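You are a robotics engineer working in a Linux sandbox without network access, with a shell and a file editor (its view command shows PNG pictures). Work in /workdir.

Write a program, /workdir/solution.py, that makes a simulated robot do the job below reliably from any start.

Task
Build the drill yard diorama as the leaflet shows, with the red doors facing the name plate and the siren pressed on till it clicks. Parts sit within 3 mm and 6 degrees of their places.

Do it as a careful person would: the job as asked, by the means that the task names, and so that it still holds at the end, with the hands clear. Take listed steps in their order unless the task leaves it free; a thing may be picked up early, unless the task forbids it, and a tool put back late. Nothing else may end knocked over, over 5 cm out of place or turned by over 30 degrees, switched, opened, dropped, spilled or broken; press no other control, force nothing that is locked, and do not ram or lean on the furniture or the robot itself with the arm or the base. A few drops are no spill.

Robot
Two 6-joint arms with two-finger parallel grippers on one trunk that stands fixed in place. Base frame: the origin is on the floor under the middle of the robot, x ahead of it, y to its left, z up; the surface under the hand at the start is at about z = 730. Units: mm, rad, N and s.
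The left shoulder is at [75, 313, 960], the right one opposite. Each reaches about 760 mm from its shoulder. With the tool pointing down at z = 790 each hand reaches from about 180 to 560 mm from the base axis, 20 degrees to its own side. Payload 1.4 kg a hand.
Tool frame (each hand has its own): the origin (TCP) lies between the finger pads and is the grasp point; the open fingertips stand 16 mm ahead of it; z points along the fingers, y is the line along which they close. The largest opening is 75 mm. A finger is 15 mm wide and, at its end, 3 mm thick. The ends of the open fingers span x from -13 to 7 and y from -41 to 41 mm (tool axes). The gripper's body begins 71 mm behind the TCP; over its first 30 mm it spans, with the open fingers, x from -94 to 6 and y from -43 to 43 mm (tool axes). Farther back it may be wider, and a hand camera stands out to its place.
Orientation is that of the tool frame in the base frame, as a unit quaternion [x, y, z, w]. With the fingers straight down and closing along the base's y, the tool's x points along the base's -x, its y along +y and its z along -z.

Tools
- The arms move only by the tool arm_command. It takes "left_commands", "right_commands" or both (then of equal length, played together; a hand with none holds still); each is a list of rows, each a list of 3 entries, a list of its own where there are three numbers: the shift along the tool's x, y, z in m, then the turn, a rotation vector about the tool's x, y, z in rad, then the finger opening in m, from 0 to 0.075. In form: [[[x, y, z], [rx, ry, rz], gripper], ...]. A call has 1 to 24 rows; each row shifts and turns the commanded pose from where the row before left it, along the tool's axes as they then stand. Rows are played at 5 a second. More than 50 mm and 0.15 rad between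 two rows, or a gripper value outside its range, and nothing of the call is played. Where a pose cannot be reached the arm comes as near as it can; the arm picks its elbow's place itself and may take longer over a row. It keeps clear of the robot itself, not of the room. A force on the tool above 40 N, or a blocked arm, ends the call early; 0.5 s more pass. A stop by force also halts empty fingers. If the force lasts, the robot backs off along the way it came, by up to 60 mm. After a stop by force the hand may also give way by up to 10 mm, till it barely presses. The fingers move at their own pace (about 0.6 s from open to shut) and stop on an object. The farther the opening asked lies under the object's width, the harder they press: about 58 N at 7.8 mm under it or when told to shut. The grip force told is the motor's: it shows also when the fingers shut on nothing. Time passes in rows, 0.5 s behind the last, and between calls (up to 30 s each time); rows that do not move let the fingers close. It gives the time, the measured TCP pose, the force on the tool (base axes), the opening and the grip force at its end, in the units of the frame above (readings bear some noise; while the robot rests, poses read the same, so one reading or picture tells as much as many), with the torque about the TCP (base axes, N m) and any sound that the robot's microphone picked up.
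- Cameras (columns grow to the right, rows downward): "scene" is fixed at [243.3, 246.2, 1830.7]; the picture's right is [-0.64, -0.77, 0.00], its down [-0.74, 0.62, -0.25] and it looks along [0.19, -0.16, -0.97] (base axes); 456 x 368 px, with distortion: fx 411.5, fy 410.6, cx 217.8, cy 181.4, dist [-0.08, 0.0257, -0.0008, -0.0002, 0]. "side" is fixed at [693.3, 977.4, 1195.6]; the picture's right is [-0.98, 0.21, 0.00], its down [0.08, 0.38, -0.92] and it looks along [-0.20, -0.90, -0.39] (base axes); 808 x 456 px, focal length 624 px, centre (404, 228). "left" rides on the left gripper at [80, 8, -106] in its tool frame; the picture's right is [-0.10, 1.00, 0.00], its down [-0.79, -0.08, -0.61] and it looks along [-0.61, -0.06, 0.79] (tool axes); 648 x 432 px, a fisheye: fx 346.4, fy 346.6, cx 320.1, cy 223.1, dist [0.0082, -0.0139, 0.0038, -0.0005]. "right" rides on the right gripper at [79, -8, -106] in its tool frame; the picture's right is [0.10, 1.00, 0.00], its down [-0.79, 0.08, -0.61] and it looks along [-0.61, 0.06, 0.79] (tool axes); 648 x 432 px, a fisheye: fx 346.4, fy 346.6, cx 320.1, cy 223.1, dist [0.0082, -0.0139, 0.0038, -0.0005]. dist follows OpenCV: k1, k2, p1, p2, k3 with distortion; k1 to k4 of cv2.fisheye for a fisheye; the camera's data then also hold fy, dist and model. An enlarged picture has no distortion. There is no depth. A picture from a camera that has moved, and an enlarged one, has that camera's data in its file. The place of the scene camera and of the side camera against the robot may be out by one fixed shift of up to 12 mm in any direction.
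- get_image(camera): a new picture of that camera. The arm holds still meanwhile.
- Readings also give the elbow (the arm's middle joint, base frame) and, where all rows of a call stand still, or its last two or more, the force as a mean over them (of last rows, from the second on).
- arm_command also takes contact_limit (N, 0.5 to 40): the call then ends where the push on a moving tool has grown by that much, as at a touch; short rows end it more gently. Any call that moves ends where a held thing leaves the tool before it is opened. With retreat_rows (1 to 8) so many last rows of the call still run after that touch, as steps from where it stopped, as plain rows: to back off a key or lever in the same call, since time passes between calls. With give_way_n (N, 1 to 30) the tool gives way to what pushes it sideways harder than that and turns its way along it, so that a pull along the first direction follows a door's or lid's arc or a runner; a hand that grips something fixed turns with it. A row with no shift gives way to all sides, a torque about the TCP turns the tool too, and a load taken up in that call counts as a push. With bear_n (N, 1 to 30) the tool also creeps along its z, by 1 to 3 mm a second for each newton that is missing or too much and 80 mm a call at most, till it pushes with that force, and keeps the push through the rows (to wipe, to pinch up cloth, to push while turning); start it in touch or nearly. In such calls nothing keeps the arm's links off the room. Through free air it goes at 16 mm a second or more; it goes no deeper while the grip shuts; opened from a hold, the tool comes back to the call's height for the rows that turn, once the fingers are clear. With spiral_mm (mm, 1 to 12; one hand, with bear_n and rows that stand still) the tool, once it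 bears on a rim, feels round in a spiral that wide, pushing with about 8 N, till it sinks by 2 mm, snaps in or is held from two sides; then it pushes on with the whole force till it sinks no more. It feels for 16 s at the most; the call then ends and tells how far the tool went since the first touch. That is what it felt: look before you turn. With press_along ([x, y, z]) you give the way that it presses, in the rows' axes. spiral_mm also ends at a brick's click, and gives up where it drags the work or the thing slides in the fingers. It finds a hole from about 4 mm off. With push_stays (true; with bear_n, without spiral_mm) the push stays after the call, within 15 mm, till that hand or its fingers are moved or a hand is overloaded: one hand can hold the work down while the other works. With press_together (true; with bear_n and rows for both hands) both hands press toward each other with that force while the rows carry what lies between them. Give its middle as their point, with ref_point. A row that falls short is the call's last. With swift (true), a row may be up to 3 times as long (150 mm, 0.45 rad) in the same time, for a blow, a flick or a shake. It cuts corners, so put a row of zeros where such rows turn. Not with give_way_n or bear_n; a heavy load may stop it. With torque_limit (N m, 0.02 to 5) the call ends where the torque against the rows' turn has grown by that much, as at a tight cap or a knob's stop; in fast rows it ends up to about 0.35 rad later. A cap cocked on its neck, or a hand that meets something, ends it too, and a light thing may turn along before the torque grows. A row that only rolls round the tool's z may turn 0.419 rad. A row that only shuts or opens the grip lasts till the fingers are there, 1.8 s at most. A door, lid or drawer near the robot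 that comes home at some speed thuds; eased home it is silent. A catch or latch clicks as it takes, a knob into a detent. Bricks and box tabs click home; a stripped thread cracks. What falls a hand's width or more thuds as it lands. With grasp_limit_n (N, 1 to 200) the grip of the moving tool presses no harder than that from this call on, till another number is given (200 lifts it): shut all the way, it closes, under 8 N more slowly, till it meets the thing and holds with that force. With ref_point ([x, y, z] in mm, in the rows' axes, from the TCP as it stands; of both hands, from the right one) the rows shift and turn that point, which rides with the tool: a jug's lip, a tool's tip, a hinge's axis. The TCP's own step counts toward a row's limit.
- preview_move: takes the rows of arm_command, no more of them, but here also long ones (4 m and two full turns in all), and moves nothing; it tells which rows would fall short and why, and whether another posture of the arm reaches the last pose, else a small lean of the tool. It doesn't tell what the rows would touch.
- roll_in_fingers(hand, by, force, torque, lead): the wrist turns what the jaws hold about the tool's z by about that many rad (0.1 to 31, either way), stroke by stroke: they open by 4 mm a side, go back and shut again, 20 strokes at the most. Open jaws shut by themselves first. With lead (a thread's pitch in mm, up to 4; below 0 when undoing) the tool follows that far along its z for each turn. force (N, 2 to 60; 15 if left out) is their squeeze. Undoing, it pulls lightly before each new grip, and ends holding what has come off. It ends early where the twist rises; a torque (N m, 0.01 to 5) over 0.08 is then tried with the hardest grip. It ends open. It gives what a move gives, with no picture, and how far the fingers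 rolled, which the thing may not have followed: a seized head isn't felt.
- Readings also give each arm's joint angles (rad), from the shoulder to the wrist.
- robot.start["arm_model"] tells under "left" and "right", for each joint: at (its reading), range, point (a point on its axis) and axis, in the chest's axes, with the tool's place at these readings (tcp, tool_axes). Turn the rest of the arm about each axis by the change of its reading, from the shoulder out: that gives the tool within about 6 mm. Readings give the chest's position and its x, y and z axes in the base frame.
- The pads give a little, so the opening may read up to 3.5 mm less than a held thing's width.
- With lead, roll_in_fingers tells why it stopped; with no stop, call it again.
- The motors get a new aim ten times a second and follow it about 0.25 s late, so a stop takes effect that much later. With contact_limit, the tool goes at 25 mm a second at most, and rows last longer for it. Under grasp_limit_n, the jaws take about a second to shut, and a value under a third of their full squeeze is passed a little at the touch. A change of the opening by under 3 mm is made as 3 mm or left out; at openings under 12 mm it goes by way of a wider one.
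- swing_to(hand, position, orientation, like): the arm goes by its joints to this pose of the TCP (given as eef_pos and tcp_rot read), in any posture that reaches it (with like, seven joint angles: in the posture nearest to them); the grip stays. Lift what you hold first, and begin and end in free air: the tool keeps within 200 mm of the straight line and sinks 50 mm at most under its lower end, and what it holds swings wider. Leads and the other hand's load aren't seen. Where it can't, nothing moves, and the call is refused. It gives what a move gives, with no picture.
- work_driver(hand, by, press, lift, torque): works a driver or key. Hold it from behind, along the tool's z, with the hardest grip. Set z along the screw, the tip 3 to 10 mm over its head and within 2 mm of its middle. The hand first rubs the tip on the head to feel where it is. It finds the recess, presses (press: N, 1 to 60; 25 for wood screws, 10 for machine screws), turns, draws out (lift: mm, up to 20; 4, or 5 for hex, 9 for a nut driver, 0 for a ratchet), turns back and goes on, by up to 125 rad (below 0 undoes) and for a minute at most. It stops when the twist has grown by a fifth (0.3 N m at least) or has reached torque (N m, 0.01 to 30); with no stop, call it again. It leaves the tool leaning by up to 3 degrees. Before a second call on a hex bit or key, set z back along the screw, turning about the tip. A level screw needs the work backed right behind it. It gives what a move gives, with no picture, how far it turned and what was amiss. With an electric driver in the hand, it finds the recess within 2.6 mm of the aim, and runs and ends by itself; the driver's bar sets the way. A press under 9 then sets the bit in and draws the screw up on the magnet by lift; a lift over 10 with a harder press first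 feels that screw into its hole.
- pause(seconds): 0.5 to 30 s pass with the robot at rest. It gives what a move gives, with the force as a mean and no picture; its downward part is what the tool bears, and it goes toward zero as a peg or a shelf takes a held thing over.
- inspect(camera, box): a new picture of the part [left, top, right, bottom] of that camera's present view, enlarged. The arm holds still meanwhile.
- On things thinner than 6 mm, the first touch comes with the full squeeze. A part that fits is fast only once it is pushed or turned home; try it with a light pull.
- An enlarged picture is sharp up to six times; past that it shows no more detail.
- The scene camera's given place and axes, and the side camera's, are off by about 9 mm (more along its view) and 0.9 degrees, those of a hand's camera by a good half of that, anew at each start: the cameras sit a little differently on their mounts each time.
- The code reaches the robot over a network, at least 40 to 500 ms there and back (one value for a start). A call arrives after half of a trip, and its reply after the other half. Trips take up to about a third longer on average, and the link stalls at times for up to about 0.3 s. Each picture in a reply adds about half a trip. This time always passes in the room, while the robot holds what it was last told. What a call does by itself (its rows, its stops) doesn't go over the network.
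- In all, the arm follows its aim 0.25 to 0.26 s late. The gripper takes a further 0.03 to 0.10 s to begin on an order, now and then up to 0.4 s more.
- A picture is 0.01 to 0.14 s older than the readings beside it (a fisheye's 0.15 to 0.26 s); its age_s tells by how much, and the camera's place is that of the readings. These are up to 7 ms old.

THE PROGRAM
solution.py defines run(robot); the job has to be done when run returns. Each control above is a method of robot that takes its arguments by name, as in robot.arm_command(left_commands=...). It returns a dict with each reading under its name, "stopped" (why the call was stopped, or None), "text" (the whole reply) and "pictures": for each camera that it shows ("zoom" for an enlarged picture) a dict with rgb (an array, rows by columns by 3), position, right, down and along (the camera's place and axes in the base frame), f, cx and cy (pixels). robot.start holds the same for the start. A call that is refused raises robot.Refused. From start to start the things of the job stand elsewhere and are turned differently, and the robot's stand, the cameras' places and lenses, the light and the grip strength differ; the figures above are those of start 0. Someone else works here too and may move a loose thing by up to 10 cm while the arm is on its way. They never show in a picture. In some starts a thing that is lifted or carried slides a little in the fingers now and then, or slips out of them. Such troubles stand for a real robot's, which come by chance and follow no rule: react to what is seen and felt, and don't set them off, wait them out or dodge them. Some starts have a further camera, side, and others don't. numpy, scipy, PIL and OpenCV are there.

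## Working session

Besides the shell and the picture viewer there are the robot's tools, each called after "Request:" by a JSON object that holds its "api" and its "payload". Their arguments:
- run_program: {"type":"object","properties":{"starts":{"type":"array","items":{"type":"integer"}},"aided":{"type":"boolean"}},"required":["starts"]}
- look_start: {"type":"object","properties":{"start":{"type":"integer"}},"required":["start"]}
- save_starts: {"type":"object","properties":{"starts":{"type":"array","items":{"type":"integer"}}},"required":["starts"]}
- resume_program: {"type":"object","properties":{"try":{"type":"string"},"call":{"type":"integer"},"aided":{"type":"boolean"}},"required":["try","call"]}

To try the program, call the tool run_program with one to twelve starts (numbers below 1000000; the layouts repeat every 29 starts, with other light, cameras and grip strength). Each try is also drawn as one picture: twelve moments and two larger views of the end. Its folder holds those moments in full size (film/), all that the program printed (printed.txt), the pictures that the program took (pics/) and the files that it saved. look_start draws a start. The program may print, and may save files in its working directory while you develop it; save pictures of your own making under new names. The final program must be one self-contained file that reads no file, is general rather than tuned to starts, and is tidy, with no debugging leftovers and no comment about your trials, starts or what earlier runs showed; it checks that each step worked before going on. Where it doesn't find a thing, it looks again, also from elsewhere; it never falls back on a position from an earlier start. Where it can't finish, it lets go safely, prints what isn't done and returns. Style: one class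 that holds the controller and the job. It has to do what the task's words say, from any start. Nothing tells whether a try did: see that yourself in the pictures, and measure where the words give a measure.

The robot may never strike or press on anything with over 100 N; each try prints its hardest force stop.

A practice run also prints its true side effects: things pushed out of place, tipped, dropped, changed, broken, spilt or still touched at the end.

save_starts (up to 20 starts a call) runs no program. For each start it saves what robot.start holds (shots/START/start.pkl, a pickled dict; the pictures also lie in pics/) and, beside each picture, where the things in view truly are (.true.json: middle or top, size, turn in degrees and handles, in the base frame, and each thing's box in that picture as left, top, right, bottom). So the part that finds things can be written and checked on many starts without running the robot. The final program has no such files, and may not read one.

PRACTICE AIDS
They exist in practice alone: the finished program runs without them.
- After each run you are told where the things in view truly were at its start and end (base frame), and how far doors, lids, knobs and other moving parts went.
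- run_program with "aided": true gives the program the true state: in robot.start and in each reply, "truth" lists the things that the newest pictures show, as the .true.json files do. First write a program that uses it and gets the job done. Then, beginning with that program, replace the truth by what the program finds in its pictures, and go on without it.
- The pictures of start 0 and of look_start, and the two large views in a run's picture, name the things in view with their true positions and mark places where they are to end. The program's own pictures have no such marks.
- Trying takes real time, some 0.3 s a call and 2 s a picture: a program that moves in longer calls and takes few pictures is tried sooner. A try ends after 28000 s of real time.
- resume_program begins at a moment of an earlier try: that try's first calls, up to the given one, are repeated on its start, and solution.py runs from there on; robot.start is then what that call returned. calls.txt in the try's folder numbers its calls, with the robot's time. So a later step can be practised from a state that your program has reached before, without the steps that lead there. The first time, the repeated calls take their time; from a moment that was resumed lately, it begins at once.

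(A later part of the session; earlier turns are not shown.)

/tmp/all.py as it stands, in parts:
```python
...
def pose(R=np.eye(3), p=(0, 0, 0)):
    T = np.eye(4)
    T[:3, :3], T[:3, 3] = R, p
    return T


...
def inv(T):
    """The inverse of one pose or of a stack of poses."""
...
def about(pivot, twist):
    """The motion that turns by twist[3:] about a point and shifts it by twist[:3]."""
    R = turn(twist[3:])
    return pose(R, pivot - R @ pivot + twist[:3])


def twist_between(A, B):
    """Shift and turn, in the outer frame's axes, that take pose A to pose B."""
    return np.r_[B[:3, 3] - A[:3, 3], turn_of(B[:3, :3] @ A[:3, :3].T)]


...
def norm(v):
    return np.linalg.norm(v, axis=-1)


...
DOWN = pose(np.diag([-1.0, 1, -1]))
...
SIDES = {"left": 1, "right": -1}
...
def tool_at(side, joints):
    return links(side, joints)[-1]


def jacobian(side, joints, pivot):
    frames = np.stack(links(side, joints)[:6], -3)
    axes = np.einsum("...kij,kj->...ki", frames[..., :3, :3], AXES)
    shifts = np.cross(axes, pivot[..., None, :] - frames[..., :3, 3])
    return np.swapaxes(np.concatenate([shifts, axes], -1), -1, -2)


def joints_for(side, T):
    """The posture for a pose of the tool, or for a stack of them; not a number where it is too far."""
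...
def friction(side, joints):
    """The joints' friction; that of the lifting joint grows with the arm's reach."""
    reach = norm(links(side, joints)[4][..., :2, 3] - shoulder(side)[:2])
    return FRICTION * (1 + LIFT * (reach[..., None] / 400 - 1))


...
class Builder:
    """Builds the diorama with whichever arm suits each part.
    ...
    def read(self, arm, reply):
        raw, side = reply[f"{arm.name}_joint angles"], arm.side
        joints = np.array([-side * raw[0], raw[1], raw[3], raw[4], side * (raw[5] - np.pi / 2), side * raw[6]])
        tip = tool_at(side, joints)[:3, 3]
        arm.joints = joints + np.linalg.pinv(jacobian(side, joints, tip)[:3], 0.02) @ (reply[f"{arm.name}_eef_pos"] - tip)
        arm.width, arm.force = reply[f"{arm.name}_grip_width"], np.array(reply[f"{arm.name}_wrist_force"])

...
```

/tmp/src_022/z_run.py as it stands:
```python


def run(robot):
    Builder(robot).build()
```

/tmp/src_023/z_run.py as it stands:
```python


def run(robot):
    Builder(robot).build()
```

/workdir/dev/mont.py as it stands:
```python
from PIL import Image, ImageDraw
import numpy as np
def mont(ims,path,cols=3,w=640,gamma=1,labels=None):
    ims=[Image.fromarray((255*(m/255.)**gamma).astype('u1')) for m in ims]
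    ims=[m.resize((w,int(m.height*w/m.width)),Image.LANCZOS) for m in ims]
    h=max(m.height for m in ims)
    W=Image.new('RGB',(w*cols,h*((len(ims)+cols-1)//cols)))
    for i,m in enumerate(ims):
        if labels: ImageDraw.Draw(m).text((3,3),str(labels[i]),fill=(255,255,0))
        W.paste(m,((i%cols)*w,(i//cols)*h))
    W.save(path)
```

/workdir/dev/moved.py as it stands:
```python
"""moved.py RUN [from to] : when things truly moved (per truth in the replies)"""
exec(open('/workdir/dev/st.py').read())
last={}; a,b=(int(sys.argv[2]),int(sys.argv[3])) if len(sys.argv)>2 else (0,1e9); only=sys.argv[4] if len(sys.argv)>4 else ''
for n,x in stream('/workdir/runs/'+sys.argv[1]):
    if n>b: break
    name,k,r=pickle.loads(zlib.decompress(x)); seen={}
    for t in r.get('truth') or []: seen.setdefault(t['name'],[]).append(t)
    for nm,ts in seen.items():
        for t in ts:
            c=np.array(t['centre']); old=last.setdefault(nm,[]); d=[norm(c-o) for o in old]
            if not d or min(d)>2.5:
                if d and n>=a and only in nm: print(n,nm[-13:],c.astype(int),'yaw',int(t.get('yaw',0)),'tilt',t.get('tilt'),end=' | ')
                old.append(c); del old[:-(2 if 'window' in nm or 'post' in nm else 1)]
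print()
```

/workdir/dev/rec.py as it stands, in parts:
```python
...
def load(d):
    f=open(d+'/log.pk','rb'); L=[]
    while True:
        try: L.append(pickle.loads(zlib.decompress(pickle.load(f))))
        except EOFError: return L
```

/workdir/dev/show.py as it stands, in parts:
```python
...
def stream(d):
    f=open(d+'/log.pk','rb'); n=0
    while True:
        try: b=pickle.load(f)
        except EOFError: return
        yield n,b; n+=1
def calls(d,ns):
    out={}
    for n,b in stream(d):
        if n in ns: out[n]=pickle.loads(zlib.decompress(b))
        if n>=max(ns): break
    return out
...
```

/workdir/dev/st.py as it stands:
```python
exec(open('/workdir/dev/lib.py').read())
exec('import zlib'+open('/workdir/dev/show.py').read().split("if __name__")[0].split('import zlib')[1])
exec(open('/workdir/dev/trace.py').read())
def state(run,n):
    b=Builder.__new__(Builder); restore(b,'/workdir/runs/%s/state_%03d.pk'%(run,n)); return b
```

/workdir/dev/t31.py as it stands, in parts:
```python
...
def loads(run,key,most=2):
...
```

```bash
cd /workdir; cat > dev/jl.py <<'E'
"""jl.py RUN side from to : joints and remarks per arm call"""
exec(open('/workdir/dev/st.py').read())
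import re
side=sys.argv[2]; C=calls('/workdir/runs/'+sys.argv[1],list(range(int(sys.argv[3]),int(sys.argv[4])+1)))
np.set_printoptions(precision=3,suppress=True,linewidth=200)
for n,(name,k,r) in C.items():
    if name=='arm_command' and side+'_commands' in k:
        rows=k[side+'_commands']; rem=[l for l in r['text'].split('\n') if not re.match(r'(left|right|time|chest)',l) and l.strip()]
        print(n,len(rows),np.array(r[side+'_joint angles'])[[0,1,3,4,5,6]],np.array(r[side+'_eef_pos']).round().astype(int),'F',np.array(r[side+'_wrist_force']).round().astype(int),' '.join(rem)[:int(sys.argv[5]) if len(sys.argv)>5 else 200])
E
python3 dev/jl.py 025_start142 left 210 231 120;  python3 dev/jl.py 025_start142 left 297 305 400
```

```text
211 23 [0.843 1.115 0.82  0.871 1.676 0.321] [ 427 -106  803] F [-2  2  0] 
213 7 [0.819 1.333 0.557 0.922 1.667 0.311] [ 449 -112  761] F [-2  1  0] 
215 4 [0.82  1.358 0.52  0.929 1.653 0.312] [ 449 -116  758] F [-2  2  0] 
216 4 [0.82  1.356 0.511 0.927 1.655 0.312] [ 451 -118  761] F [0 1 0] 
217 4 [0.82  1.358 0.51  0.944 1.655 0.323] [ 448 -116  760] F [-1  2 -1] 
218 6 [0.829 1.19  0.686 0.899 1.656 0.333] [ 442 -116  802] F [ 2 -2  0] 
219 3 [0.838 1.131 0.794 0.888 1.672 0.319] [ 429 -105  803] F [ 1 -2 -1] 
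221 7 [0.822 1.302 0.6   0.904 1.66  0.3  ] [ 446 -112  766] F [-3  3  0] 
223 4 [0.822 1.342 0.557 0.911 1.658 0.309] [ 446 -115  756] F [-2  2  0] 
224 3 [0.822 1.344 0.539 0.913 1.66  0.309] [ 450 -117  760] F [-1  1  0] 
225 4 [0.826 1.351 0.52  0.922 1.66  0.316] [ 450 -120  762] F [-1  1  0] 
226 6 [0.831 1.176 0.712 0.871 1.658 0.323] [ 442 -118  803] F [ 3 -2 -1] 
227 3 [0.836 1.14  0.784 0.887 1.67  0.316] [ 431 -105  801] F [ 4 -2  0] 
229 7 [0.827 1.335 0.508 0.939 1.663 0.311] [ 450 -122  773] F [-1  1  0] 
231 6 [0.838 1.157 0.707 0.897 1.667 0.321] [ 439 -118  814] F [ 1 -1 -1] 
298 15 [0.4   1.107 0.705 1.072 1.796 0.723] [560  99 835] F [-1  1  0] 
300 8 [0.375 1.374 0.442 1.108 1.805 0.682] [576 109 767] F [-1  1  0] 
302 3 [0.375 1.407 0.309 1.134 1.792 0.677] [592 101 785] F [-2  0  1] 
303 6 [0.377 1.386 0.281 1.138 1.792 0.677] [600  97 805] F [0 0 1] 
304 4 [0.433 0.991 1.028 0.824 1.881 0.709] [548 100 812] F [0 1 1] 
```

```bash
cd /workdir; cat > dev/cmd.py <<'E'
"""cmd.py RUN side from to : commanded (accumulated) posture against the measured one"""
exec(open('/workdir/dev/st.py').read())
def series(run,side,upto):
    s=SIDES[side]; b=Builder.__new__(Builder); arm=Bag(name=side,side=s); T=None
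    for n,x in stream('/workdir/runs/'+run):
        if n>upto: break
        name,k,r=pickle.loads(zlib.decompress(x))
        if n==0: b.read(arm,r); T=tool_at(s,arm.joints)
        if name=='arm_command' and side+'_commands' in k:
            for d,w,g in k[side+'_commands']: T=T@pose(Rotation.from_rotvec(w).as_matrix(),np.array(d)*1000)
            b.read(arm,r)
            if r['stopped']: T=tool_at(s,arm.joints)
            yield n,len(k[side+'_commands']),joints_for(s,T),arm.joints,T,r
if __name__=='__main__':
  np.set_printoptions(precision=3,suppress=True,linewidth=200)
  for n,rows,c,j,T,r in series(sys.argv[1],sys.argv[2],int(sys.argv[4])):
    if n>=int(sys.argv[3]): print(n,rows,'cmd',c[1:4],'meas',j[1:4],'diff',((c-j)*1000).round(),(T[:3,3]-r[sys.argv[2]+'_eef_pos']).round())
E
python3 dev/cmd.py 025_start142 left 210 231;  python3 dev/cmd.py 025_start142 left 297 305
```

```text
211 23 cmd [1.117 0.856 0.838] meas [1.116 0.821 0.872] diff [-12.   1.  35. -34.  14.  15.] [-5. -2. -9.]
213 7 cmd [1.329 0.62  0.895] meas [1.333 0.556 0.921] diff [ -5.  -5.  64. -26.  -4. -12.] [ -9.   5. -15.]
215 4 cmd [1.344 0.596 0.878] meas [1.357 0.52  0.929] diff [ -8. -13.  77. -51.  -7.  -0.] [ -8.   0. -13.]
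216 4 cmd [1.328 0.584 0.898] meas [1.356 0.511 0.927] diff [ -9. -28.  73. -28.   2.   1.] [-8.  2. -5.]
217 4 cmd [1.327 0.586 0.917] meas [1.357 0.509 0.943] diff [ -9. -30.  76. -26.   4.   8.] [-9.  2. -5.]
218 6 cmd [1.125 0.764 0.874] meas [1.19  0.686 0.898] diff [-15. -65.  79. -24.  14.   8.] [-8. -1. 13.]
219 3 cmd [1.083 0.835 0.887] meas [1.13  0.794 0.889] diff [-13. -48.  41.  -1.  11. -14.] [-6. -0. 13.]
221 7 cmd [1.309 0.629 0.882] meas [1.303 0.6   0.904] diff [ -7.   6.  29. -22.  -1.  -7.] [ -6.   0. -11.]
223 4 cmd [1.325 0.638 0.848] meas [1.342 0.557 0.912] diff [ -9. -17.  80. -63.  -4.  15.] [ -7.  -2. -12.]
224 3 cmd [1.31  0.615 0.876] meas [1.344 0.539 0.913] diff [-11. -34.  75. -38.  14.   2.] [-6.  0. -2.]
225 4 cmd [1.313 0.616 0.877] meas [1.351 0.519 0.921] diff [ -8. -38.  97. -44.   5.   9.] [-8.  3. -6.]
226 6 cmd [1.112 0.786 0.847] meas [1.176 0.712 0.871] diff [-19. -64.  74. -24.  19.  12.] [-9. -3. 14.]
227 3 cmd [1.082 0.839 0.887] meas [1.14  0.784 0.886] diff [-18. -58.  56.   1.  15.  -6.] [-10.  -0.  14.]
229 7 cmd [1.312 0.614 0.893] meas [1.336 0.508 0.938] diff [ -5. -24. 107. -45.  -1. -10.] [-10.   7. -16.]
231 6 cmd [1.09  0.772 0.876] meas [1.157 0.707 0.897] diff [-16. -67.  65. -21.  15.  11.] [-6. -3. 18.]
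298 15 cmd [1.081 0.733 1.053] meas [1.106 0.704 1.072] diff [-11. -26.  29. -18.  17. -14.] [-1. -2.  6.]
300 8 cmd [1.341 0.542 1.048] meas [1.374 0.442 1.108] diff [ -3. -33. 100. -60.  -2. -13.] [-5.  0. -8.]
302 3 cmd [1.357 0.469 1.074] meas [1.406 0.309 1.135] diff [ -7. -49. 159. -61.  -1. -14.] [-14.   2. -16.]
303 6 cmd [1.163 0.59  1.06 ] meas [1.386 0.28  1.137] diff [ -28. -223.  310.  -77.   21.   28.] [-20.  -6.  35.]
304 4 cmd [0.864 1.057 0.889] meas [0.99  1.028 0.825] diff [ -37. -127.   29.   65.   41.   41.] [-12. -10.  53.]
```

```bash
cd /workdir; cat > dev/t43.py <<'E'
exec(open('/workdir/dev/cmd.py').read().split("if __name__")[0])
from scipy.optimize import least_squares
np.set_printoptions(precision=1,suppress=True,linewidth=200)
for run in sys.argv[1:]:
  r0=calls('/workdir/runs/'+run,[0])[0][2]
  for side in SIDES:
    s=SIDES[side]; R=[]
    for n,rows,c,j,T,r in series(run,side,330):
        if r['stopped'] or 'reach' in r['text']: break
        R.append((T,j,rows,r))
    b=Builder.__new__(Builder); arm=Bag(name=side,side=s); b.read(arm,r0); T0=tool_at(s,arm.joints)
    P=[(T,j,np.sign(j-p[1])) for p,(T,j,rows,r) in zip(R,R[1:]) if rows>5 and np.abs(j-p[1]).min()>0.004]
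    if len(P)<12: continue
    Ts,J,Sg=map(np.array,zip(*P))
    def res(x,free=1):
        D=about(T0[:3,3],x[:6]*free*[1,1,1,.001,.001,.001]); return (np.nan_to_num(joints_for(s,D@Ts)-J)*1000-Sg*friction(s,J)*1000*x[6]-x[7:13]).ravel()
    a=least_squares(res,np.r_[np.zeros(6),1,np.zeros(6)],loss='soft_l1',f_scale=5); z=least_squares(lambda x:res(x,0),np.r_[np.zeros(6),1,np.zeros(6)],loss='soft_l1',f_scale=5)
    rot=pose(Rotation.from_quat(r0[side+'_tcp_rot']).as_matrix())
    print(run[4:],side[0],len(P),'rms %.1f/%.1f'%(z.fun.std(),a.fun.std()),'D',a.x[:6],'sag',a.x[7:],'| to vertical',twist_between(T0,DOWN)[3:]*1000,'to read',twist_between(T0,rot)[3:]*1000)
E
python3 dev/t43.py 025_start142 025_start140 024_start120 024_start125 024_start128 2>&1 | cut -c1-220
```

```text
start142 l 27 rms 17.7/9.9 D [ -2.4  -9.    1.5  -2.5  -2.  -28.5] sag [-37.   -2.3   0.2   1.5   3.2   1.2] | to vertical [ 7.3 -4.8 16. ] to read [-0.7  1.2  2. ]
start142 r 15 rms 13.1/12.4 D [ 0.2  0.6 -1.9 -4.8  2.7  5.5] sag [ 4.   3.8 -3.5  1.3  0.5  2.1] | to vertical [-9.4 -6.1 -7.6] to read [-1.4 -0.1  2.4]
start140 l 26 rms 11.9/11.5 D [ -1.1  -3.4   1.7  -1.9   5.1 -11.9] sag [-10.1  -0.1  -4.8   7.5  -4.9  -1.1] | to vertical [-2.6 -0.   6.6] to read [-0.6 -0.   0.6]
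start140 r 12 rms 9.0/8.6 D [  3.6  -6.4  -3.1  -8.5   3.4 -17.2] sag [-23.9   5.1   3.2  -7.9  -4.8   9.7] | to vertical [-10.1  -3.6 -10.8] to read [-0.1  0.4 -0.8]
start120 l 24 rms 12.0/11.2 D [ 2.5  2.   5.2 -8.4  0.9 11.6] sag [ 11.8   0.1 -15.3  10.8  -7.5   0.5] | to vertical [-4.9 10.6 10.8] to read [1.2 2.6 0.8]
start120 r 16 rms 9.5/8.9 D [-2.3  1.5 -2.4 -7.8  2.8  4.3] sag [ 5.7  5.3  2.8 -6.6 -6.2  0.4] | to vertical [ -6.7  -8.9 -10. ] to read [ 1.3 -0.9 -2. ]
start125 l 31 rms 8.5/8.2 D [  3.1  -4.4   2.1  -1.7   2.  -19.4] sag [-18.5  -4.3  -4.7   8.9  -0.8   1.7] | to vertical [ -6.2  -0.8 -10.6] to read [-0.2 -0.8 -0.6]
start125 r 22 rms 9.8/9.4 D [-1.5  1.7  0.4  1.8  4.9  6.7] sag [ 5.3  5.1 -4.7  2.1  2.1  0.4] | to vertical [  0.    3.3 -12.5] to read [-2.  -0.7  1.5]
start128 l 26 rms 9.3/9.0 D [-0.3  0.7 -2.1  5.2  0.  -3.7] sag [-0.3  2.   1.4 -8.6  3.  -3.1] | to vertical [ 8.5 -3.6  5.4] to read [ 0.5  0.4 -0.6]
start128 r 21 rms 11.9/11.3 D [ 1.4 -1.1  2.7  1.   1.7 -5. ] sag [-6.6  0.9 -6.1  3.8  1.2  0.1] | to vertical [-8.4 -6.4 -7.7] to read [-0.4 -0.4  0.3]
```

```bash
cd /workdir; cat > dev/t44.py <<'E'
exec(open('/workdir/dev/cmd.py').read().split("if __name__")[0])
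out=[]
for d in sorted(glob.glob('/workdir/runs/02[1245]_*')):
  run=d.split('/')[-1]
  if not os.path.exists(d+'/log.pk'): continue
  A={k:Bag(name=k,side=s,T=None,seg=0,prev=None) for k,s in SIDES.items()}; b=Builder.__new__(Builder)
  for n,x in stream(d):
    name,k,r=pickle.loads(zlib.decompress(x))
    for side,arm in A.items():
        s=arm.side
        if n==0: b.read(arm,r); arm.T=tool_at(s,arm.joints)
        if name=='arm_command' and side+'_commands' in k:
            T0=arm.T; j0=arm.joints
            for dd,w,g in k[side+'_commands']: arm.T=arm.T@pose(Rotation.from_rotvec(w).as_matrix(),np.array(dd)*1000)
            b.read(arm,r)
            out.append((run,n,s,arm.seg,len(k[side+'_commands']),joints_for(s,arm.T),arm.joints,j0,arm.T,arm.force,arm.width,bool(r['stopped']),'reach' in r['text']))
            if r['stopped']: arm.T=tool_at(s,arm.joints); arm.seg+=1
pickle.dump(out,open('/tmp/cmds.pk','wb')); print(len(out))
E
sed -i '1a import os' dev/t44.py; time python3 dev/t44.py
cat > dev/t45.py <<'E'
exec(open('/workdir/dev/lib.py').read())
O=pickle.load(open('/tmp/cmds.pk','rb')); np.set_printoptions(precision=0,suppress=True,linewidth=200)
G=[o for o in O if not o[11] and not o[12] and norm(o[9])<8 and np.isfinite(o[5]).all() and np.abs(o[6]-o[7])[1:4].min()>0.01]
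c=np.array([o[5] for o in G]); j=np.array([o[6] for o in G]); sg=np.sign(j-np.array([o[7] for o in G])); fr=np.array([friction(o[2],o[6]) for o in G])
d=(c-j-sg*fr)*1000
for lo,hi in zip([.2,.5,.6,.7,.8,1,1.3,1.7],[.5,.6,.7,.8,1,1.3,1.7,3]):
    m=(j[:,2]>lo)&(j[:,2]<=hi); print(lo,m.sum(),'median',np.median(d[m],0),'mad',1.5*np.median(abs(d[m]-np.median(d[m],0)),0),'p5/95 elbow',np.percentile(d[m,2],[5,95]))
E
python3 dev/t45.py
```

```text
5490
0.2 11 median [  5. -26.  47. -28.  -0.   0.] mad [ 5. 36. 62. 25. 18.  9.] p5/95 elbow [ -3. 173.]
0.5 34 median [  1. -10.  12.  -6.   2.   2.] mad [ 5. 17. 31. 18. 12.  8.] p5/95 elbow [-58.  79.]
0.6 74 median [ 0. -4. -7.  2.  1. -2.] mad [ 6. 11. 26. 16. 13. 10.] p5/95 elbow [-45.  49.]
0.7 105 median [-1. -4. -1. -1. -0. -1.] mad [ 5. 12. 23. 13. 10.  9.] p5/95 elbow [-34.  53.]
0.8 348 median [-0. -5.  0. -2. -1.  0.] mad [ 4. 10. 18. 13.  7.  7.] p5/95 elbow [-29.  41.]
1 425 median [-0. -3. -2. -1. -1. -1.] mad [ 5.  8. 14. 10.  9.  7.] p5/95 elbow [-138.   26.]
1.3 535 median [-0. -2. -3. -0. -1.  1.] mad [5. 5. 8. 6. 8. 8.] p5/95 elbow [-21.  18.]
1.7 891 median [ 0. -1. -3. -1. -0. -0.] mad [5. 6. 6. 7. 7. 9.] p5/95 elbow [-28.   8.]
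real	0m29.421s
user	0m27.980s
sys	0m1.531s
```

```bash
cd /workdir; cat >> dev/t45.py <<'E'
print()
from collections import defaultdict
S=defaultdict(list)
for o,dd in zip(G,d): S[o[0],o[2],o[3]].append((o,dd/1000))
for first in (True,False):
    res=[]
    for key,L in S.items():
        if (key[2]==0)!=first or len(L)<12: continue
        s=key[1]; P0=np.array([430,0,800.])
        A=np.vstack([np.linalg.inv(jacobian(s,o[6],P0)) for o,_ in L]); y=np.concatenate([dd for _,dd in L]); W=np.diag([1,1,1,.003,.003,.003]); A=A@W
        w=np.ones(len(y))
        for _ in range(5):
            x=np.linalg.solve(A.T@(A*w[:,None])+np.eye(6)*(.006/8)**2,A.T@(w*y)); r=y-A@x; w=1/(1+(r/.012)**2)
        res.append(np.r_[x*[1,1,1,3,3,3],np.median(abs(y))*1500,np.median(abs(r))*1500])
    res=np.array(res); np.set_printoptions(precision=1); print('first' if first else 'after stop',len(res),'mean',res.mean(0),'std',res.std(0))
E
python3 dev/t45.py | tail -2
```

```text
first 46 mean [ 0.5 -0.1  1.4 -0.9 -2.5 -0.6  9.1  6.5] std [1.4 0.9 1.2 7.7 6.6 2.3 8.9 1. ]
after stop 10 mean [ 0.6  0.5  0.8  1.3 -2.7 -0.7  7.4  6.7] std [0.9 0.7 1.6 1.9 2.4 0.7 1.8 1.6]
```

```bash
cd /workdir; cat >> dev/t45.py <<'E'
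exec('import zlib'+open('/workdir/dev/show.py').read().split("if __name__")[0].split('import zlib')[1])
rows=[]
for key,L in S.items():
    if key[2] or len(L)<12: continue
    s=key[1]; side='left' if s>0 else 'right'; r0=calls('/workdir/runs/'+key[0],[0])[0][2]
    b=Builder.__new__(Builder); arm=Bag(name=side,side=s); b.read(arm,r0); T0=tool_at(s,arm.joints); P0=T0[:3,3]
    A=np.vstack([np.linalg.inv(jacobian(s,o[6],P0)) for o,_ in L]); y=np.concatenate([dd for _,dd in L]); A=A@np.diag([1,1,1,.003,.003,.003]); w=np.ones(len(y))
    for _ in range(5):
        x=np.linalg.solve(A.T@(A*w[:,None])+np.eye(6)*(.006/8)**2,A.T@(w*y)); r=y-A@x; w=1/(1+(r/.012)**2)
    rows.append(np.r_[-x*[1,1,1,3,3,3],twist_between(T0,DOWN)[3:]*1000])
    if len(rows)<7: print(key[0],side,rows[-1],P0)
R=np.array(rows); print('corr',np.corrcoef(R[:,3:6].T,R[:,6:].T)[:3,3:].diagonal()*100,'mean',R.mean(0),'std',R.std(0))
E
python3 dev/t45.py | tail -7
```

```text
021_start0 left [  0.3  -0.4  -1.4  -2.4   1.3   0.6 -17.7   1.5 -10.9] [305.2 547.8 958.4]
021_start0 right [  1.7   0.8  -1.1  -1.5  -4.6  -2.2   4.1   8.3 -12.6] [266.6 -61.1 995.3]
021_start1 left [-0.8 -0.7 -1.1 -1.3  5.7  0.  -5.9  3.9  7.5] [338.6 205.  957.2]
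021_start1 right [ -0.1  -0.2  -1.2  -4.    4.6   1.4  -3.4   1.2 -16.7] [ 260.   -77.7 1006.4]
021_start13 left [ 0.5 -0.3 -0.3  0.   4.4  1.3 13.9 -2.1 13.7] [263.4  61.6 959.5]
021_start13 right [-0.2 -0.2 -1.2 -3.   6.  -0.8 -6.7 -6.5 -9.1] [ 295.3 -155.  1013.7]
corr [ 0.9 -1.3  9.2] mean [-0.1 -0.1 -1.2  0.9  2.5  0.6 -3.6 -1.7 -2.9] std [ 1.6  1.5  2.8  7.7  6.6  2.4  7.5  5.9 10.4]
```

```bash
cd /workdir; cat > dev/t46.py <<'E'
exec(open('/workdir/dev/t45.py').read().split("for lo,hi")[0])
from collections import defaultdict
S=defaultdict(list)
for o,dd in zip(G,d): S[o[0],o[2]].append((o,dd/1000))
U=np.array([0,.5,-1,.5,0,0])
def u(j): return U/(130*np.sin(max(j[2],.45)-.24))
def test(gs,gk,soft,clip=.02):
    E=[]
    for key,L in S.items():
        sag=np.zeros(6); k=0
        for o,dd in L:
            if abs(dd).max()>.13: continue
            j=o[6]; e=dd-sag-k*u(j); E.append((j[2],norm(jacobian(key[1],j,tool_at(key[1],j)[:3,3])[:3]@e),abs(e[2])*1000))
            k+=gk*np.clip(e@u(j)/(u(j)@u(j)+soft**2),-2,2); sag=np.clip(sag+gs*np.clip(e,-clip,clip),-.04,.04)
    E=np.array(E); return ' | '.join('%.1f %.1f e%.0f'%(np.median(E[m,1]),np.percentile(E[m,1],90),np.percentile(E[m,2],90)) for m in (E[:,0]<.65,(E[:,0]>.65)&(E[:,0]<.9),E[:,0]>.9))
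for a in [(0,0,1),(.45,0,1),(.2,0,1),(.45,.3,.01),(.2,.3,.01),(.2,.5,.015),(.1,.5,.015),(.2,.7,.025),(.3,.5,.025)]: print(a,test(*a))
E
python3 dev/t46.py
```

```text
(0, 0, 1) 6.2 9.4 e59 | 5.8 15.7 e43 | 3.7 10.3 e19
(0.45, 0, 1) 5.0 11.8 e59 | 5.7 15.1 e35 | 3.5 10.8 e19
(0.2, 0, 1) 4.9 10.7 e56 | 5.1 14.5 e36 | 3.1 10.2 e18
(0.45, 0.3, 0.01) 5.0 12.2 e59 | 5.5 15.4 e34 | 3.5 10.6 e19
(0.2, 0.3, 0.01) 4.7 10.8 e56 | 5.0 14.7 e34 | 3.2 10.1 e18
(0.2, 0.5, 0.015) 4.6 10.9 e54 | 5.0 14.5 e33 | 3.2 10.1 e18
(0.1, 0.5, 0.015) 5.2 9.9 e51 | 4.8 15.7 e33 | 3.1 10.1 e18
(0.2, 0.7, 0.025) 4.6 10.9 e50 | 4.9 14.6 e33 | 3.1 10.1 e18
(0.3, 0.5, 0.025) 4.4 11.5 e51 | 5.0 14.3 e34 | 3.3 10.4 e18
```

```bash
cd /workdir; sed -n '/^25[5-9] /,/^29[0-9] /p' runs/025_start141/trace.txt | grep -vE " see |plan_pick" | cut -c1-150 | head -44; python3 dev/cmd.py 025_start141 right 260 272; python3 dev/moved.py 025_start141 260 300 | cut -c1-1100
```

```text
259   468    grip 0 -> 0.4
260   468  pick window storey window storey
260   468   shove window storey window storey
260   468    plan_shove window storey window storey
260   468      -> right [649.3  75.5 751.1] [-0.1  1.   0. ] 40 tilt 48 to [643.  143.3 751.1]
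263   480   !! RuntimeError('the right arm is held back')
263   480  withdraw left
264   482   grip 35 -> 35.1
264   482  withdraw right
265   483   grip 35 -> 35.1
266   485  pick window storey window storey
266   485   shove window storey window storey
266   485    plan_shove window storey window storey
266   485      -> right [649.3  75.5 751.1] [-0.1  1.   0. ] 40 tilt 48 to [643.  143.3 751.1]
268   489   !! RuntimeError('the right arm is held back')
268   489  withdraw left
268   489  withdraw right
269   491   grip 35 -> 34.7
270   492  pick window storey window storey
270   492   shove window storey window storey
270   492    plan_shove window storey window storey
270   492      -> left [644.1 131.5 751.1] [ 0.1 -1.   0. ] 20 tilt 20 to [648.6  83.6 751.1]
273   503  pick window storey window storey
273   503     -> left at [434.4 231.5 744. ] pinch [ 0.  0. 26.] tilt 13 
278   514     miss [ 1.9 -3.6  1.1] [ 0.1 -0.7 -0.1] 3.5 step [ -9   0   0 -10   0   7]
279   516     miss [-1.3 -0.6  0.9] [0.2 0.  0.1] 1.2 step [ 0  0  0  4 -4  0]
280   519   grip 0 -> 55.8
282   520     load 0.30 [0.5 0.1 8.7] axis [ 12   1 -99] anchor [ 0.5 -0.   8.9]
282   520  put left
282   520   plan_put left 
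282   520     -> ground storey [480.8 164.7 796.8] tilt 8
285   529     load 0.30 [0.5 0.1 8.7] axis [ 12   1 -99] anchor [0.5 0.1 8.7]
285   529   aim left 
287   531      load 0.29 [0.5 0.2 8.7] axis [ 12   0 -99] anchor [0.5 0.1 8.7]
287   531      miss [ 1.1 -0.7 -0.6] [ 0.  -0.2 -0.1] 2.1 step [ 0  0  0 -5 -2  0]
289   533      load 0.30 [0.5 0.2 8.6] axis [ 12   1 -99] anchor [0.5 0.1 8.7]
289   533      miss [ 1.  -0.8 -0.6] [ 0.  -0.2 -0.1] 2.0 step [ 0  0  0 -5 -3  0]
262 21 cmd [1.285 0.917 0.083] meas [ 1.232  1.01  -0.006] diff [  2.  53. -93.  89. -12.   4.] [  1.   0. -14.]
263 2 cmd [1.276 1.022 0.028] meas [ 1.242  1.06  -0.062] diff [  8.  34. -37.  90. -13.  23.] [-11.  -3. -25.]
265 2 cmd [1.276 1.022 0.028] meas [ 1.242  1.061 -0.089] diff [  8.  34. -38. 117. -13.  25.] [-14.  -5. -29.]
266 6 cmd [ 1.074  1.327 -0.127] meas [ 1.088  1.366 -0.244] diff [  3. -14. -39. 116. -12.  46.] [-4. -2.  1.]
267 6 cmd [1.279 0.919 0.114] meas [ 1.23   1.008 -0.008] diff [ -5.  49. -88. 123. -28.  26.] [  0.  -9. -20.]
268 2 cmd [1.266 1.02  0.025] meas [ 1.24   1.061 -0.058] diff [  4.  25. -42.  83. -21.  27.] [ -5.  -4. -16.]
269 2 cmd [1.266 1.02  0.025] meas [ 1.24   1.067 -0.092] diff [  4.  26. -47. 117. -21.  28.] [ -8.  -6. -21.]
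270 6 cmd [ 1.06   1.329 -0.127] meas [ 1.086  1.362 -0.222] diff [  5. -26. -33.  95.  -6.  34.] [-2.  1. 10.]
271 19 cmd [-0.347  2.142  1.4  ] meas [-0.381  2.277  1.251] diff [  91.   34. -135.  149.  -59.  -90.] [-1.  6. 29.]
262 window storey [654 122 759] yaw 94 tilt 180 | 262 window storey [438 252 777] yaw 99 tilt 20 | 265 window storey [654 130 759] yaw 87 tilt 180 | 266 el pump house [473  75 786] yaw -87 tilt 12 | 266 mp house roof [467  75 818] yaw 93 tilt 12 | 270 el pump house [461  74 785] yaw -85 tilt 10 | 270 mp house roof [455  73 818] yaw 95 tilt 10 | 271 el pump house [453  70 785] yaw -81 tilt 10 | 271 mp house roof [447  69 818] yaw 99 tilt 10 | 280 window storey [441 252 777] yaw 99 tilt 20 | 281 window storey [443 252 799] yaw 99 tilt 20 | 282 window storey [654 130 759] yaw 87 tilt 180 | 283 ground storey [486 186 786] yaw -88 tilt 9 | 283 window storey [461 180 884] yaw -116 tilt 4 | 284 window storey [485 178 853] yaw -91 tilt 1 | 285 window storey [654 130 759] yaw 87 tilt 180 | 286 window storey [487 177 844] yaw -90 tilt 1 | 
```

```bash
cd /workdir; python3 dev/jl.py 025_start141 right 258 272 330; python3 dev/cmd.py 025_start141 right 200 261 | tail -8
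```

```text
262 21 [ 0.529  1.232  1.011 -0.005  1.525  1.534] [625  90 794] F [-3 -2  1] 
263 2 [ 0.538  1.243  1.059 -0.063  1.52   1.546] [616  92 778] F [2 0 2] 
265 2 [ 0.538  1.243  1.061 -0.089  1.52   1.548] [619  94 783] F [ 1 -1  2] 
266 6 [ 0.545  1.089  1.365 -0.244  1.501  1.571] [584  82 790] F [2 2 0] 
267 6 [ 0.525  1.23   1.007 -0.009  1.539  1.525] [629  86 796] F [-3 -1  1] 
268 2 [ 0.532  1.241  1.061 -0.058  1.534  1.531] [619  87 777] F [0 0 0] 
269 2 [ 0.532  1.241  1.066 -0.093  1.534  1.532] [622  89 781] F [ 0 -1  1] 
270 6 [ 0.532  1.086  1.361 -0.223  1.531  1.531] [589  71 786] F [ 3  1 -1] 
271 19 [-0.126 -0.38   2.278  1.25   1.587  0.761] [ 202 -290  943] F [2 1 0] 
246 21 cmd [1.289 0.862 0.134] meas [1.239 0.953 0.04 ] diff [  6.  50. -91.  93. -11.   5.] [ -1.   2. -13.]
248 8 cmd [1.398 0.824 0.045] meas [ 1.353  0.895 -0.042] diff [ -1.  45. -71.  87. -27.  22.] [ -0.  -6. -19.]
249 9 cmd [1.509 0.592 0.195] meas [1.458 0.676 0.08 ] diff [  8.  52. -83. 115. -32.  18.] [ -8.  -5. -23.]
250 7 cmd [1.342 0.72  0.219] meas [1.33  0.82  0.079] diff [  -1.   11. -100.  140.  -23.   26.] [ 2. -4.  8.]
251 2 cmd [1.342 0.72  0.219] meas [1.33  0.821 0.08 ] diff [  -1.   12. -101.  139.  -23.   26.] [ 2. -4.  8.]
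253 21 cmd [-0.334  2.15   1.405] meas [-0.371  2.284  1.26 ] diff [  96.   37. -134.  145.  -58.  -95.] [ 0.  6. 28.]
```

```bash
cd /workdir; python3 dev/cmd.py 025_start141 right 0 250 | awk '{print}' | cut -c1-130 | sed -n '1,200p' | awk 'NR%6==0' | cut -c1-125 | tail -12; python3 - <<'E'
import pickle,numpy as np
O=pickle.load(open('/tmp/cmds.pk','rb'))
print([(o[0][4:],o[1],'LR'[o[2]<0],'stop' if o[11] else 'reach') for o in O if (o[0]=='025_start141' and (o[11] or o[12])) or o[12]])
E
```

```text
29 6 cmd [0.708 1.767 0.597] meas [0.686 1.758 0.603] diff [-3. 22.  9. -7. -1. 10.] [-5. -4. -9.]
38 2 cmd [1.065 0.957 1.056] meas [1.037 0.952 1.061] diff [  0.  28.   4.  -5.   1. -10.] [ -4.  -2. -15.]
48 4 cmd [1.135 1.203 0.877] meas [1.107 1.206 0.876] diff [ -0.  28.  -3.   0. -19. -12.] [-1. -5. -9.]
58 4 cmd [ 0.685  1.91  -0.353] meas [ 0.663  1.925 -0.363] diff [ -7.  22. -15.  10.  10. -11.] [ 1. -1. -8.]
72 6 cmd [ 0.52   2.06  -0.356] meas [ 0.551  2.045 -0.367] diff [  6. -31.  15.  12. -11. -10.] [-4. -1.  8.]
83 2 cmd [1.057 0.96  0.704] meas [1.021 0.939 0.7  ] diff [ -2.  37.  21.   4. -18.   6.] [ -6. -10. -28.]
120 1 cmd [0.635 1.766 0.514] meas [0.622 1.821 0.407] diff [ 17.  13. -54. 106. -35.  -5.] [-7. -1.  2.]
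128 4 cmd [0.612 1.71  0.57 ] meas [0.639 1.803 0.434] diff [  9. -27. -93. 136. -51.   2.] [ 8. -2. 28.]
136 4 cmd [0.624 1.768 0.451] meas [0.655 1.834 0.319] diff [ 19. -31. -66. 133. -26.  -1.] [-2.  3. 22.]
144 24 cmd [-0.276  2.082  1.386] meas [-0.309  2.214  1.245] diff [  88.   33. -132.  141.  -40. -130.] [ 1. 11. 28.]
[('start141', 84, 'R', 'reach'), ('start142', 303, 'L', 'reach')]
```

```bash
cd /workdir; python3 dev/jl.py 025_start141 right 78 100 500;  python3 dev/cmd.py 025_start141 right 78 100; sed -n '/^ 7[6-9] /,/^ 9[0-9] /p' runs/025_start141/trace.txt | grep -vE " see |plan_pick" | cut -c1-150 | head -14; grep -c "out of reach" runs/*/trace.txt | grep -v ":0" | tr '\n' ' '
```

```text
79 2 [-0.138  0.422  2.304 -0.147  1.166 -0.4  ] [ 436 -302  782] F [-1  0  2] 
80 4 [-0.136  0.346  2.288 -0.045  1.166 -0.4  ] [ 433 -301  804] F [ 0  0 -2] 
82 19 [ 0.675  1.018  0.93   0.742  1.114 -0.822] [478  91 838] F [ 0 -1 10] 
83 2 [ 0.675  1.021  0.939  0.7    1.136 -0.827] [486  94 835] F [ 0 -1  5] 
84 2 [ 0.677  1.016  0.939  0.695  1.136 -0.827] [487  96 839] F [ 0  0 -1] 
85 24 [-0.131 -0.349  2.272  1.215  1.578  0.712] [ 210 -292  939] F [0 0 0] 
86 2 [-0.154 -0.372  2.302  1.218  1.583  0.745] [ 203 -294  935] F [1 0 0] 
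89 3 [-0.138 -0.356  2.295  1.223  1.58   0.768] [ 204 -291  935] F [-2  0  0] 
79 2 cmd [ 0.435  2.295 -0.156] meas [ 0.423  2.303 -0.148] diff [ 5. 12. -8. -8. -9. -5.] [ 3.  0. -2.]
80 4 cmd [ 0.319  2.269 -0.038] meas [ 0.345  2.288 -0.045] diff [ -1. -26. -19.   7.   2.  -0.] [10. -1. 14.]
82 19 cmd [1.057 0.96  0.704] meas [1.017 0.93  0.743] diff [ -0.  40.  29. -39. -39.  11.] [  2.  -8. -30.]
83 2 cmd [1.057 0.96  0.704] meas [1.021 0.939 0.7  ] diff [ -2.  37.  21.   4. -18.   6.] [ -6. -10. -28.]
84 2 cmd [1.057 0.96  0.704] meas [1.016 0.938 0.694] diff [ -3.  41.  21.  10. -18.   6.] [ -7. -12. -31.]
85 24 cmd [-0.326  2.15   1.354] meas [-0.349  2.273  1.215] diff [  85.   23. -122.  139.  -66. -127.] [ 0.  5. 27.]
86 2 cmd [-0.348  2.177  1.357] meas [-0.372  2.302  1.218] diff [  96.   23. -125.  139.  -68. -122.] [ 1.  6. 27.]
89 3 cmd [-0.321  2.148  1.366] meas [-0.356  2.295  1.223] diff [  97.   35. -146.  144.  -39. -110.] [ 5. 10. 31.]
 78   129     miss [ 1.6  0.6 -1.2] [ 0.2  0.2 -0.1] 1.5 step [  0   7   0 -13   4  -5]
 79   132   grip 0 -> 51.9
 81   134     load 0.37 [ 0.1  0.  10.8] axis [-51   0 -86] anchor [ 0.1  0.1 10.7]
 81   134  put right
 81   134   plan_put right 
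 81   134     -> base [480.4  61.5 751.8] tilt 30
 82   139   TEST DROP pump house row 16 of 19 at [483.   86.5 847. ]
 83   144   lose pump house
 83   144   !! RuntimeError('test: the held thing left the tool in row 16')
 83   144  withdraw left
 83   144  withdraw right
 84   146   !! RuntimeError('the right arm does not reach that far')
 84   146  seek pump house
 88   157   found ('pump house', [446, 84, 780], 0.99)
runs/014_start9/trace.txt:5 
```

```bash
cd /workdir; cat > /tmp/a.py <<'E'
exec(open('/workdir/dev/st.py').read())
for run,n in (('025_start141',84),('025_start142',303)):
    r=calls('/workdir/runs/'+run,[n])[n][2]; print([l for l in r['text'].split('\n') if 'reach' in l],r['stopped'])
E
python3 /tmp/a.py; grep -h "out of reach" runs/014_start9/trace.txt | cut -c1-330 | head -3
```

```text
["right hand out of reach, approached as far as the arm can: row 1 (row 1: the arm can't take that pose from this posture; short by 0.0 mm and 0.07 rad)"] None
["left hand out of reach, approached as far as the arm can: row 1 (row 1: the arm can't take that pose from this posture; short by 23.0 mm and 0.052 rad)"] None
 29    66     F [-0.6  1.5  0.4] [269.8  38.4 792. ] left hand out of reach, approached as far as the arm can: row 22 (row 22: the arm would meet the robot's body; short by 5.0 mm and 0.017 rad)
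 32    69     F [ 0.4 -0.7  0.1] [270.3  47.7 787.2] left hand out of reach, approached as far as the arm can: row 4 (row 4: the arm would meet the robot's body; short by 7.0 mm and 0.035 rad)
 34    72     F [0.5 0.4 0.9] [268.2  49.9 790.7] left hand out of reach, approached as far as the arm can: row 7 (row 7: the arm would meet the robot's body; short by 6.0 mm and 0.017 rad)
```

```bash
cd /workdir; cat > /tmp/a.py <<'E'
exec(open('/workdir/dev/cmd.py').read().split("if __name__")[0])
from scipy.optimize import least_squares
np.set_printoptions(precision=1,suppress=True,linewidth=200)
def go(run,side,k,upto):
    s=SIDES[side]; R=list(series(run,side,upto)); i=[r[0] for r in R].index(k); Tk=R[i][4]; Mk=tool_at(s,R[i][3]); L=[]
    for p,r in zip(R[i:],R[i+1:]):
        if r[5]['stopped']: break
        if 'reach' not in r[5]['text']: L.append((r[4],r[3],np.sign((r[3]-p[3]).round(2))))
    Ts,J,Sg=map(np.array,zip(*L))
    f=lambda x:(np.nan_to_num(joints_for(s,about(Tk[:3,3],x*[1,1,1,.001,.001,.001])@Ts)-J-Sg*friction(s,J))*1000).ravel()
    a=least_squares(f,np.zeros(6),loss='soft_l1',f_scale=8)
    print(run,k,len(L),'shift of the command',a.x,'rms',a.fun.std().round(1),'| to measured',twist_between(Tk,Mk)*[1,1,1,1000,1000,1000])
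go('025_start141','right',84,262)
E
python3 /tmp/a.py; python3 dev/cmd.py 014_start9 left 25 44 2>&1 | cut -c1-140
```

```text
025_start141 84 31 shift of the command [  2.   -0.2   2.9  51.4 -41.1   2.5] rms 26.0 | to measured [  7.   11.9  31.   57.5 -42.9   6.2]
28 24 cmd [0.467 2.135 0.551] meas [0.403 2.152 0.606] diff [-97.  64. -17. -55.  -1. -87.] [-21. -30. -16.]
29 1 cmd [0.467 2.135 0.551] meas [0.404 2.142 0.602] diff [-97.  63.  -6. -52.   1. -75.] [-23. -25. -18.]
32 8 cmd [0.558 2.181 0.439] meas [0.405 2.159 0.602] diff [-114.  152.   22. -163.    0.  -60.] [-29. -24. -48.]
34 9 cmd [0.582 2.159 0.464] meas [0.401 2.146 0.641] diff [-130.  181.   12. -177.    6.  -76.] [-31. -29. -55.]
35 11 cmd [0.567 2.214 0.405] meas [0.354 2.175 0.635] diff [-159.  213.   39. -230.    8.  -84.] [-40. -31. -67.]
36 12 cmd [0.595 2.189 0.427] meas [0.383 2.152 0.651] diff [-159.  212.   36. -224.    3.  -87.] [-42. -30. -68.]
37 2 cmd [0.595 2.189 0.427] meas [0.387 2.154 0.651] diff [-159.  209.   34. -224.    5.  -80.] [-41. -30. -66.]
38 2 cmd [0.595 2.189 0.427] meas [0.387 2.154 0.651] diff [-159.  208.   34. -224.    5.  -80.] [-41. -30. -66.]
39 7 cmd [0.299 2.083 0.802] meas [0.195 1.992 1.017] diff [-166.  105.   90. -215.    8.  -59.] [-31. -45. -50.]
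40 6 cmd [0.503 2.202 0.495] meas [0.296 2.157 0.727] diff [-160.  207.   45. -233.   20.  -85.] [-36. -33. -66.]
43 10 cmd [0.607 2.198 0.421] meas [0.349 2.153 0.705] diff [-154.  259.   45. -284.   13.  -71.] [-37. -29. -82.]
```

```bash
cd /workdir; sed -n '/^273 /,/^285 /p' runs/025_start141/trace.txt | grep -E " see | F " | cut -c1-220 | head; python3 dev/cmd.py 025_start141 left 276 286 | cut -c1-140; cd dev; python3 show.py 025_start141 273 278 282 285 cols=2 w=640
```

```text
273   503    see left base 0.53/130 1.6mm 0.1d; board 0.35/60 2.6mm 0.3d; window 0.40/231 10.2mm 11.7d; NO pump h 0.00/33 0.0mm 0.0d; ground 0.25/230 3.0mm 0.5d
276   511   see left base 0.30/246 2.7mm 0.4d; window 0.52/235 2.5mm 0.9d; NO pump h 0.02/256 0.4mm 0.0d; NO roof 0.03/187 0.6mm 0.0d; NO ground 0.21/234 0.4mm 0.1d; window 0.48/226 1.7mm 0.3d
278   514   see left base 0.33/198 1.6mm 0.2d; window 0.49/229 0.6mm 0.4d; NO pump h 0.00/15 0.0mm 0.0d
282   520   see left base 0.27/180 0.3mm 0.2d; NO pump h 0.14/143 0.6mm 0.1d
285   529   see left base 0.38/253 1.1mm 0.2d; NO ground 0.07/253 0.4mm 0.1d; NO roof 0.03/176 0.1mm 0.0d
277 7 cmd [0.679 1.738 0.744] meas [0.665 1.728 0.763] diff [-10.  14.  10. -19.   0.  16.] [-3. -4. -7.]
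279 3 cmd [0.663 1.721 0.736] meas [0.664 1.727 0.75 ] diff [-10.  -1.  -6. -14.  -2.  18.] [ 5. -5.  1.]
280 2 cmd [0.663 1.721 0.736] meas [0.666 1.726 0.744] diff [-10.  -2.  -5.  -8.  -2.  15.] [ 3. -5.  2.]
281 4 cmd [0.598 1.674 0.832] meas [0.627 1.686 0.822] diff [ -5. -29. -12.  10.  -1.   6.] [ 5. -3. 13.]
283 24 cmd [0.662 1.34  1.147] meas [0.641 1.36  1.135] diff [ -7.  21. -20.  12.   8.  43.] [ 2. -3. -4.]
284 6 cmd [0.71  1.402 1.042] meas [0.7   1.388 1.059] diff [ -3.  11.  15. -17.  -6.  11.] [-2. -2. -8.]
286 3 cmd [0.728 1.418 1.003] meas [0.712 1.408 1.019] diff [ -8.  16.  10. -16. -12.  16.] [-2. -5. -8.]
```

View /tmp/s.png

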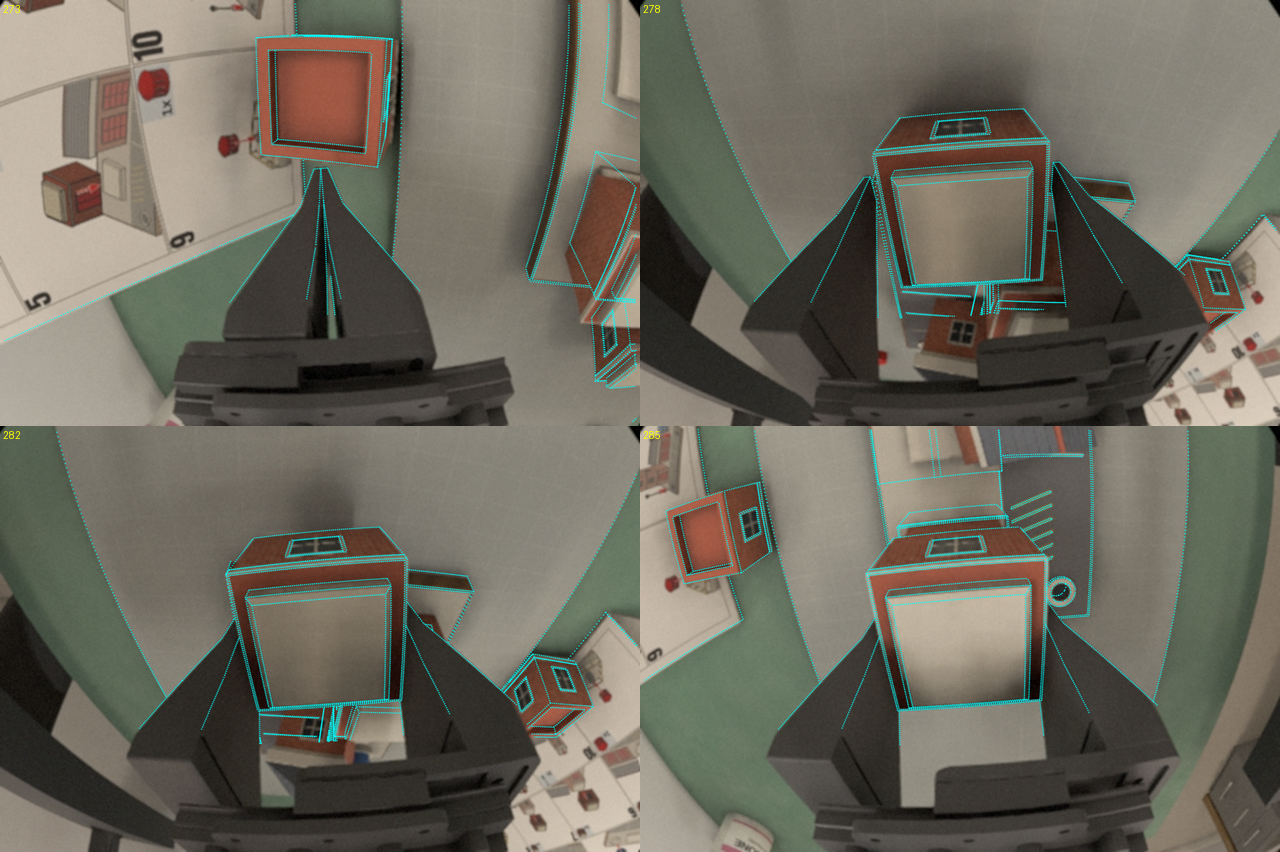

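```bash
cd /workdir; cp -r src /tmp/src_025; cat dev/ed.py; cat dev/plantest.py | cut -c1-240; grep -n "" /dev/null; cat build.sh
```

```text
def sub(p,a,b):
    p='/workdir/src/'+p+'.py'; s=open(p).read(); assert a in s,(p,a); open(p,'w').write(s.replace(a,b))
def cut(p,a,b,new):
    p='/workdir/src/'+p+'.py'; s=open(p).read(); i=s.index(a); j=s.index(b,i) if b else len(s); open(p,'w').write(s[:i]+new+s[j:])
exec(open('/workdir/dev/lib.py').read())
class Fake:
    def __init__(s,k): s.start=tru.start(k)
def setup(k):
    b=Builder(Fake(k)); W=world(tru.truth(k)); z=spread(1,1)
    B=W[-1][1]; b.move_node(b.board,B,z); b.table.known=True
    b.move_node(b.base,[T for s,T in W if s is BASE][0],z,b.board)
    b.move_node(b.leaflet,B@LEAFLET_SITE,z,b.board)
    have=[(s,T) for s,T in W if s.width]
    if sum(s is POST for s,T in have)<2: have=[(s,T) for s,T in have if s is not POST]+[(POST,B@shift(*x,9)) for x in HOLDER_SITES]
    for p,st in zip(b.parts,b.steps):
        i=next((i for i,(s,T) in enumerate(have) if s is st.sort),None)
        if i is None: print('  no truth',st.sort.name); continue
        p.sort,T=have.pop(i); b.move_node(p,T,z,b.board)
    for a in b.arms: a.joints=np.array(PARKED[a.name],float)
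    return b
def chain(b,p,st):
    msg=''
    for n in range(7):
        try:
            if not p.known: raise RuntimeError('?')
            plan=b.plan_pick(p,st,[]); T=b.where(p)
            if not plan:
                t0=time.time(); arm,tools,push=b.plan_shove(p,st); tw=twist_between(T,push.place)
                msg+=' <%s %dmm tilt%d z%d: %d,%d,%dd %ds>'%(arm.name[0],push.length,np.arccos(-tools[1][2,2])/DEG,at(tools[1],(0,0,15))[2],*tw[:2],tw[5]/DEG,time.time()-t0); b.move_node(p,push.place,spread(1,1),b.board); continue
            arm,take,hold=plan
            c1=b.costs_at(arm,p,T[None],take[None])[0,0,0]
            p.parent=arm; p.T=inv(hold); arm.load=p; arm.step=st
            t=b.plan_put(arm,[]); U=b.over(t,0)
            c2=b.costs_at(arm,p,U[None],hold[None])[0,0,0]
            msg+=' %s%s%.0f,%.0f'%(arm.name[0].upper(),'*'*(not np.allclose(take,hold)),c1,c2)+('e%.1f'%joints_for(arm.side,U@hold)[2] if joints_for(arm.side,U@hold)[2]<.8 else '')+('(%d,%d)'%(np.arccos(-(T@take)[2,2])/DEG,np.arccos(-(U@hol
            arm.load=None; b.move_node(p,U,spread(1,1),t.bearer)
            if misfit(p.sort,U,b.seat(st))[0]<1: return msg
        except RuntimeError as e: msg+=' '+str(e)[:14]; break
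    b.move_node(p,b.seat(st),spread(1,1),b.bearer(st)); p.sort=st.sort
    for a in b.arms: a.load=None
    return msg+' FAIL'
if __name__=='__main__':
  drop=sys.argv[1]=='drop'
  for k in map(int,sys.argv[1+drop:]):
    b=setup(k); msg=''; t0=time.time(); rng=np.random.default_rng(k)
    for p,st in zip(b.parts,b.steps):
        msg+=' |'+st.sort.name.split()[-1][:4]
        if drop and p.known:
            a,c=b.where(p)[:3,3],b.seat(st)[:3,3]
            for _ in range(200):
                i=rng.integers(len(p.sort.rests)); r=p.sort.rests[i]; q=b.level_at(a+(c-a)*rng.random()+rng.normal(size=3)*40)
                T=shift(q)@spin(Z,rng.random()*6.3)@shift(-at(r,p.sort.middle)*(1,1,0))@r
                if gap_to(b.obstacles(p),at(T,p.sort.corners)[None]+Z*1.5)[0]>0.5: break
            b.move_node(p,T,spread(1,1),b.board); msg+='[%d %d,%d,%d]'%(i,*q)
        m=chain(b,p,st)
        msg=msg+m if not drop or 'FAIL' in m or '<' in m else msg[:msg.rindex('[')]+'%d:%d'%(i,m.count(',')) if p.known else msg
        st.part=p
    print(k,msg,'%.0fs'%(time.time()-t0),flush=True)
#!/bin/bash
cd /workdir; cat src/[a-y]_*.py ${1:-src/z_run.py} > solution.py; python3 -m py_compile solution.py; wc -l solution.py
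```

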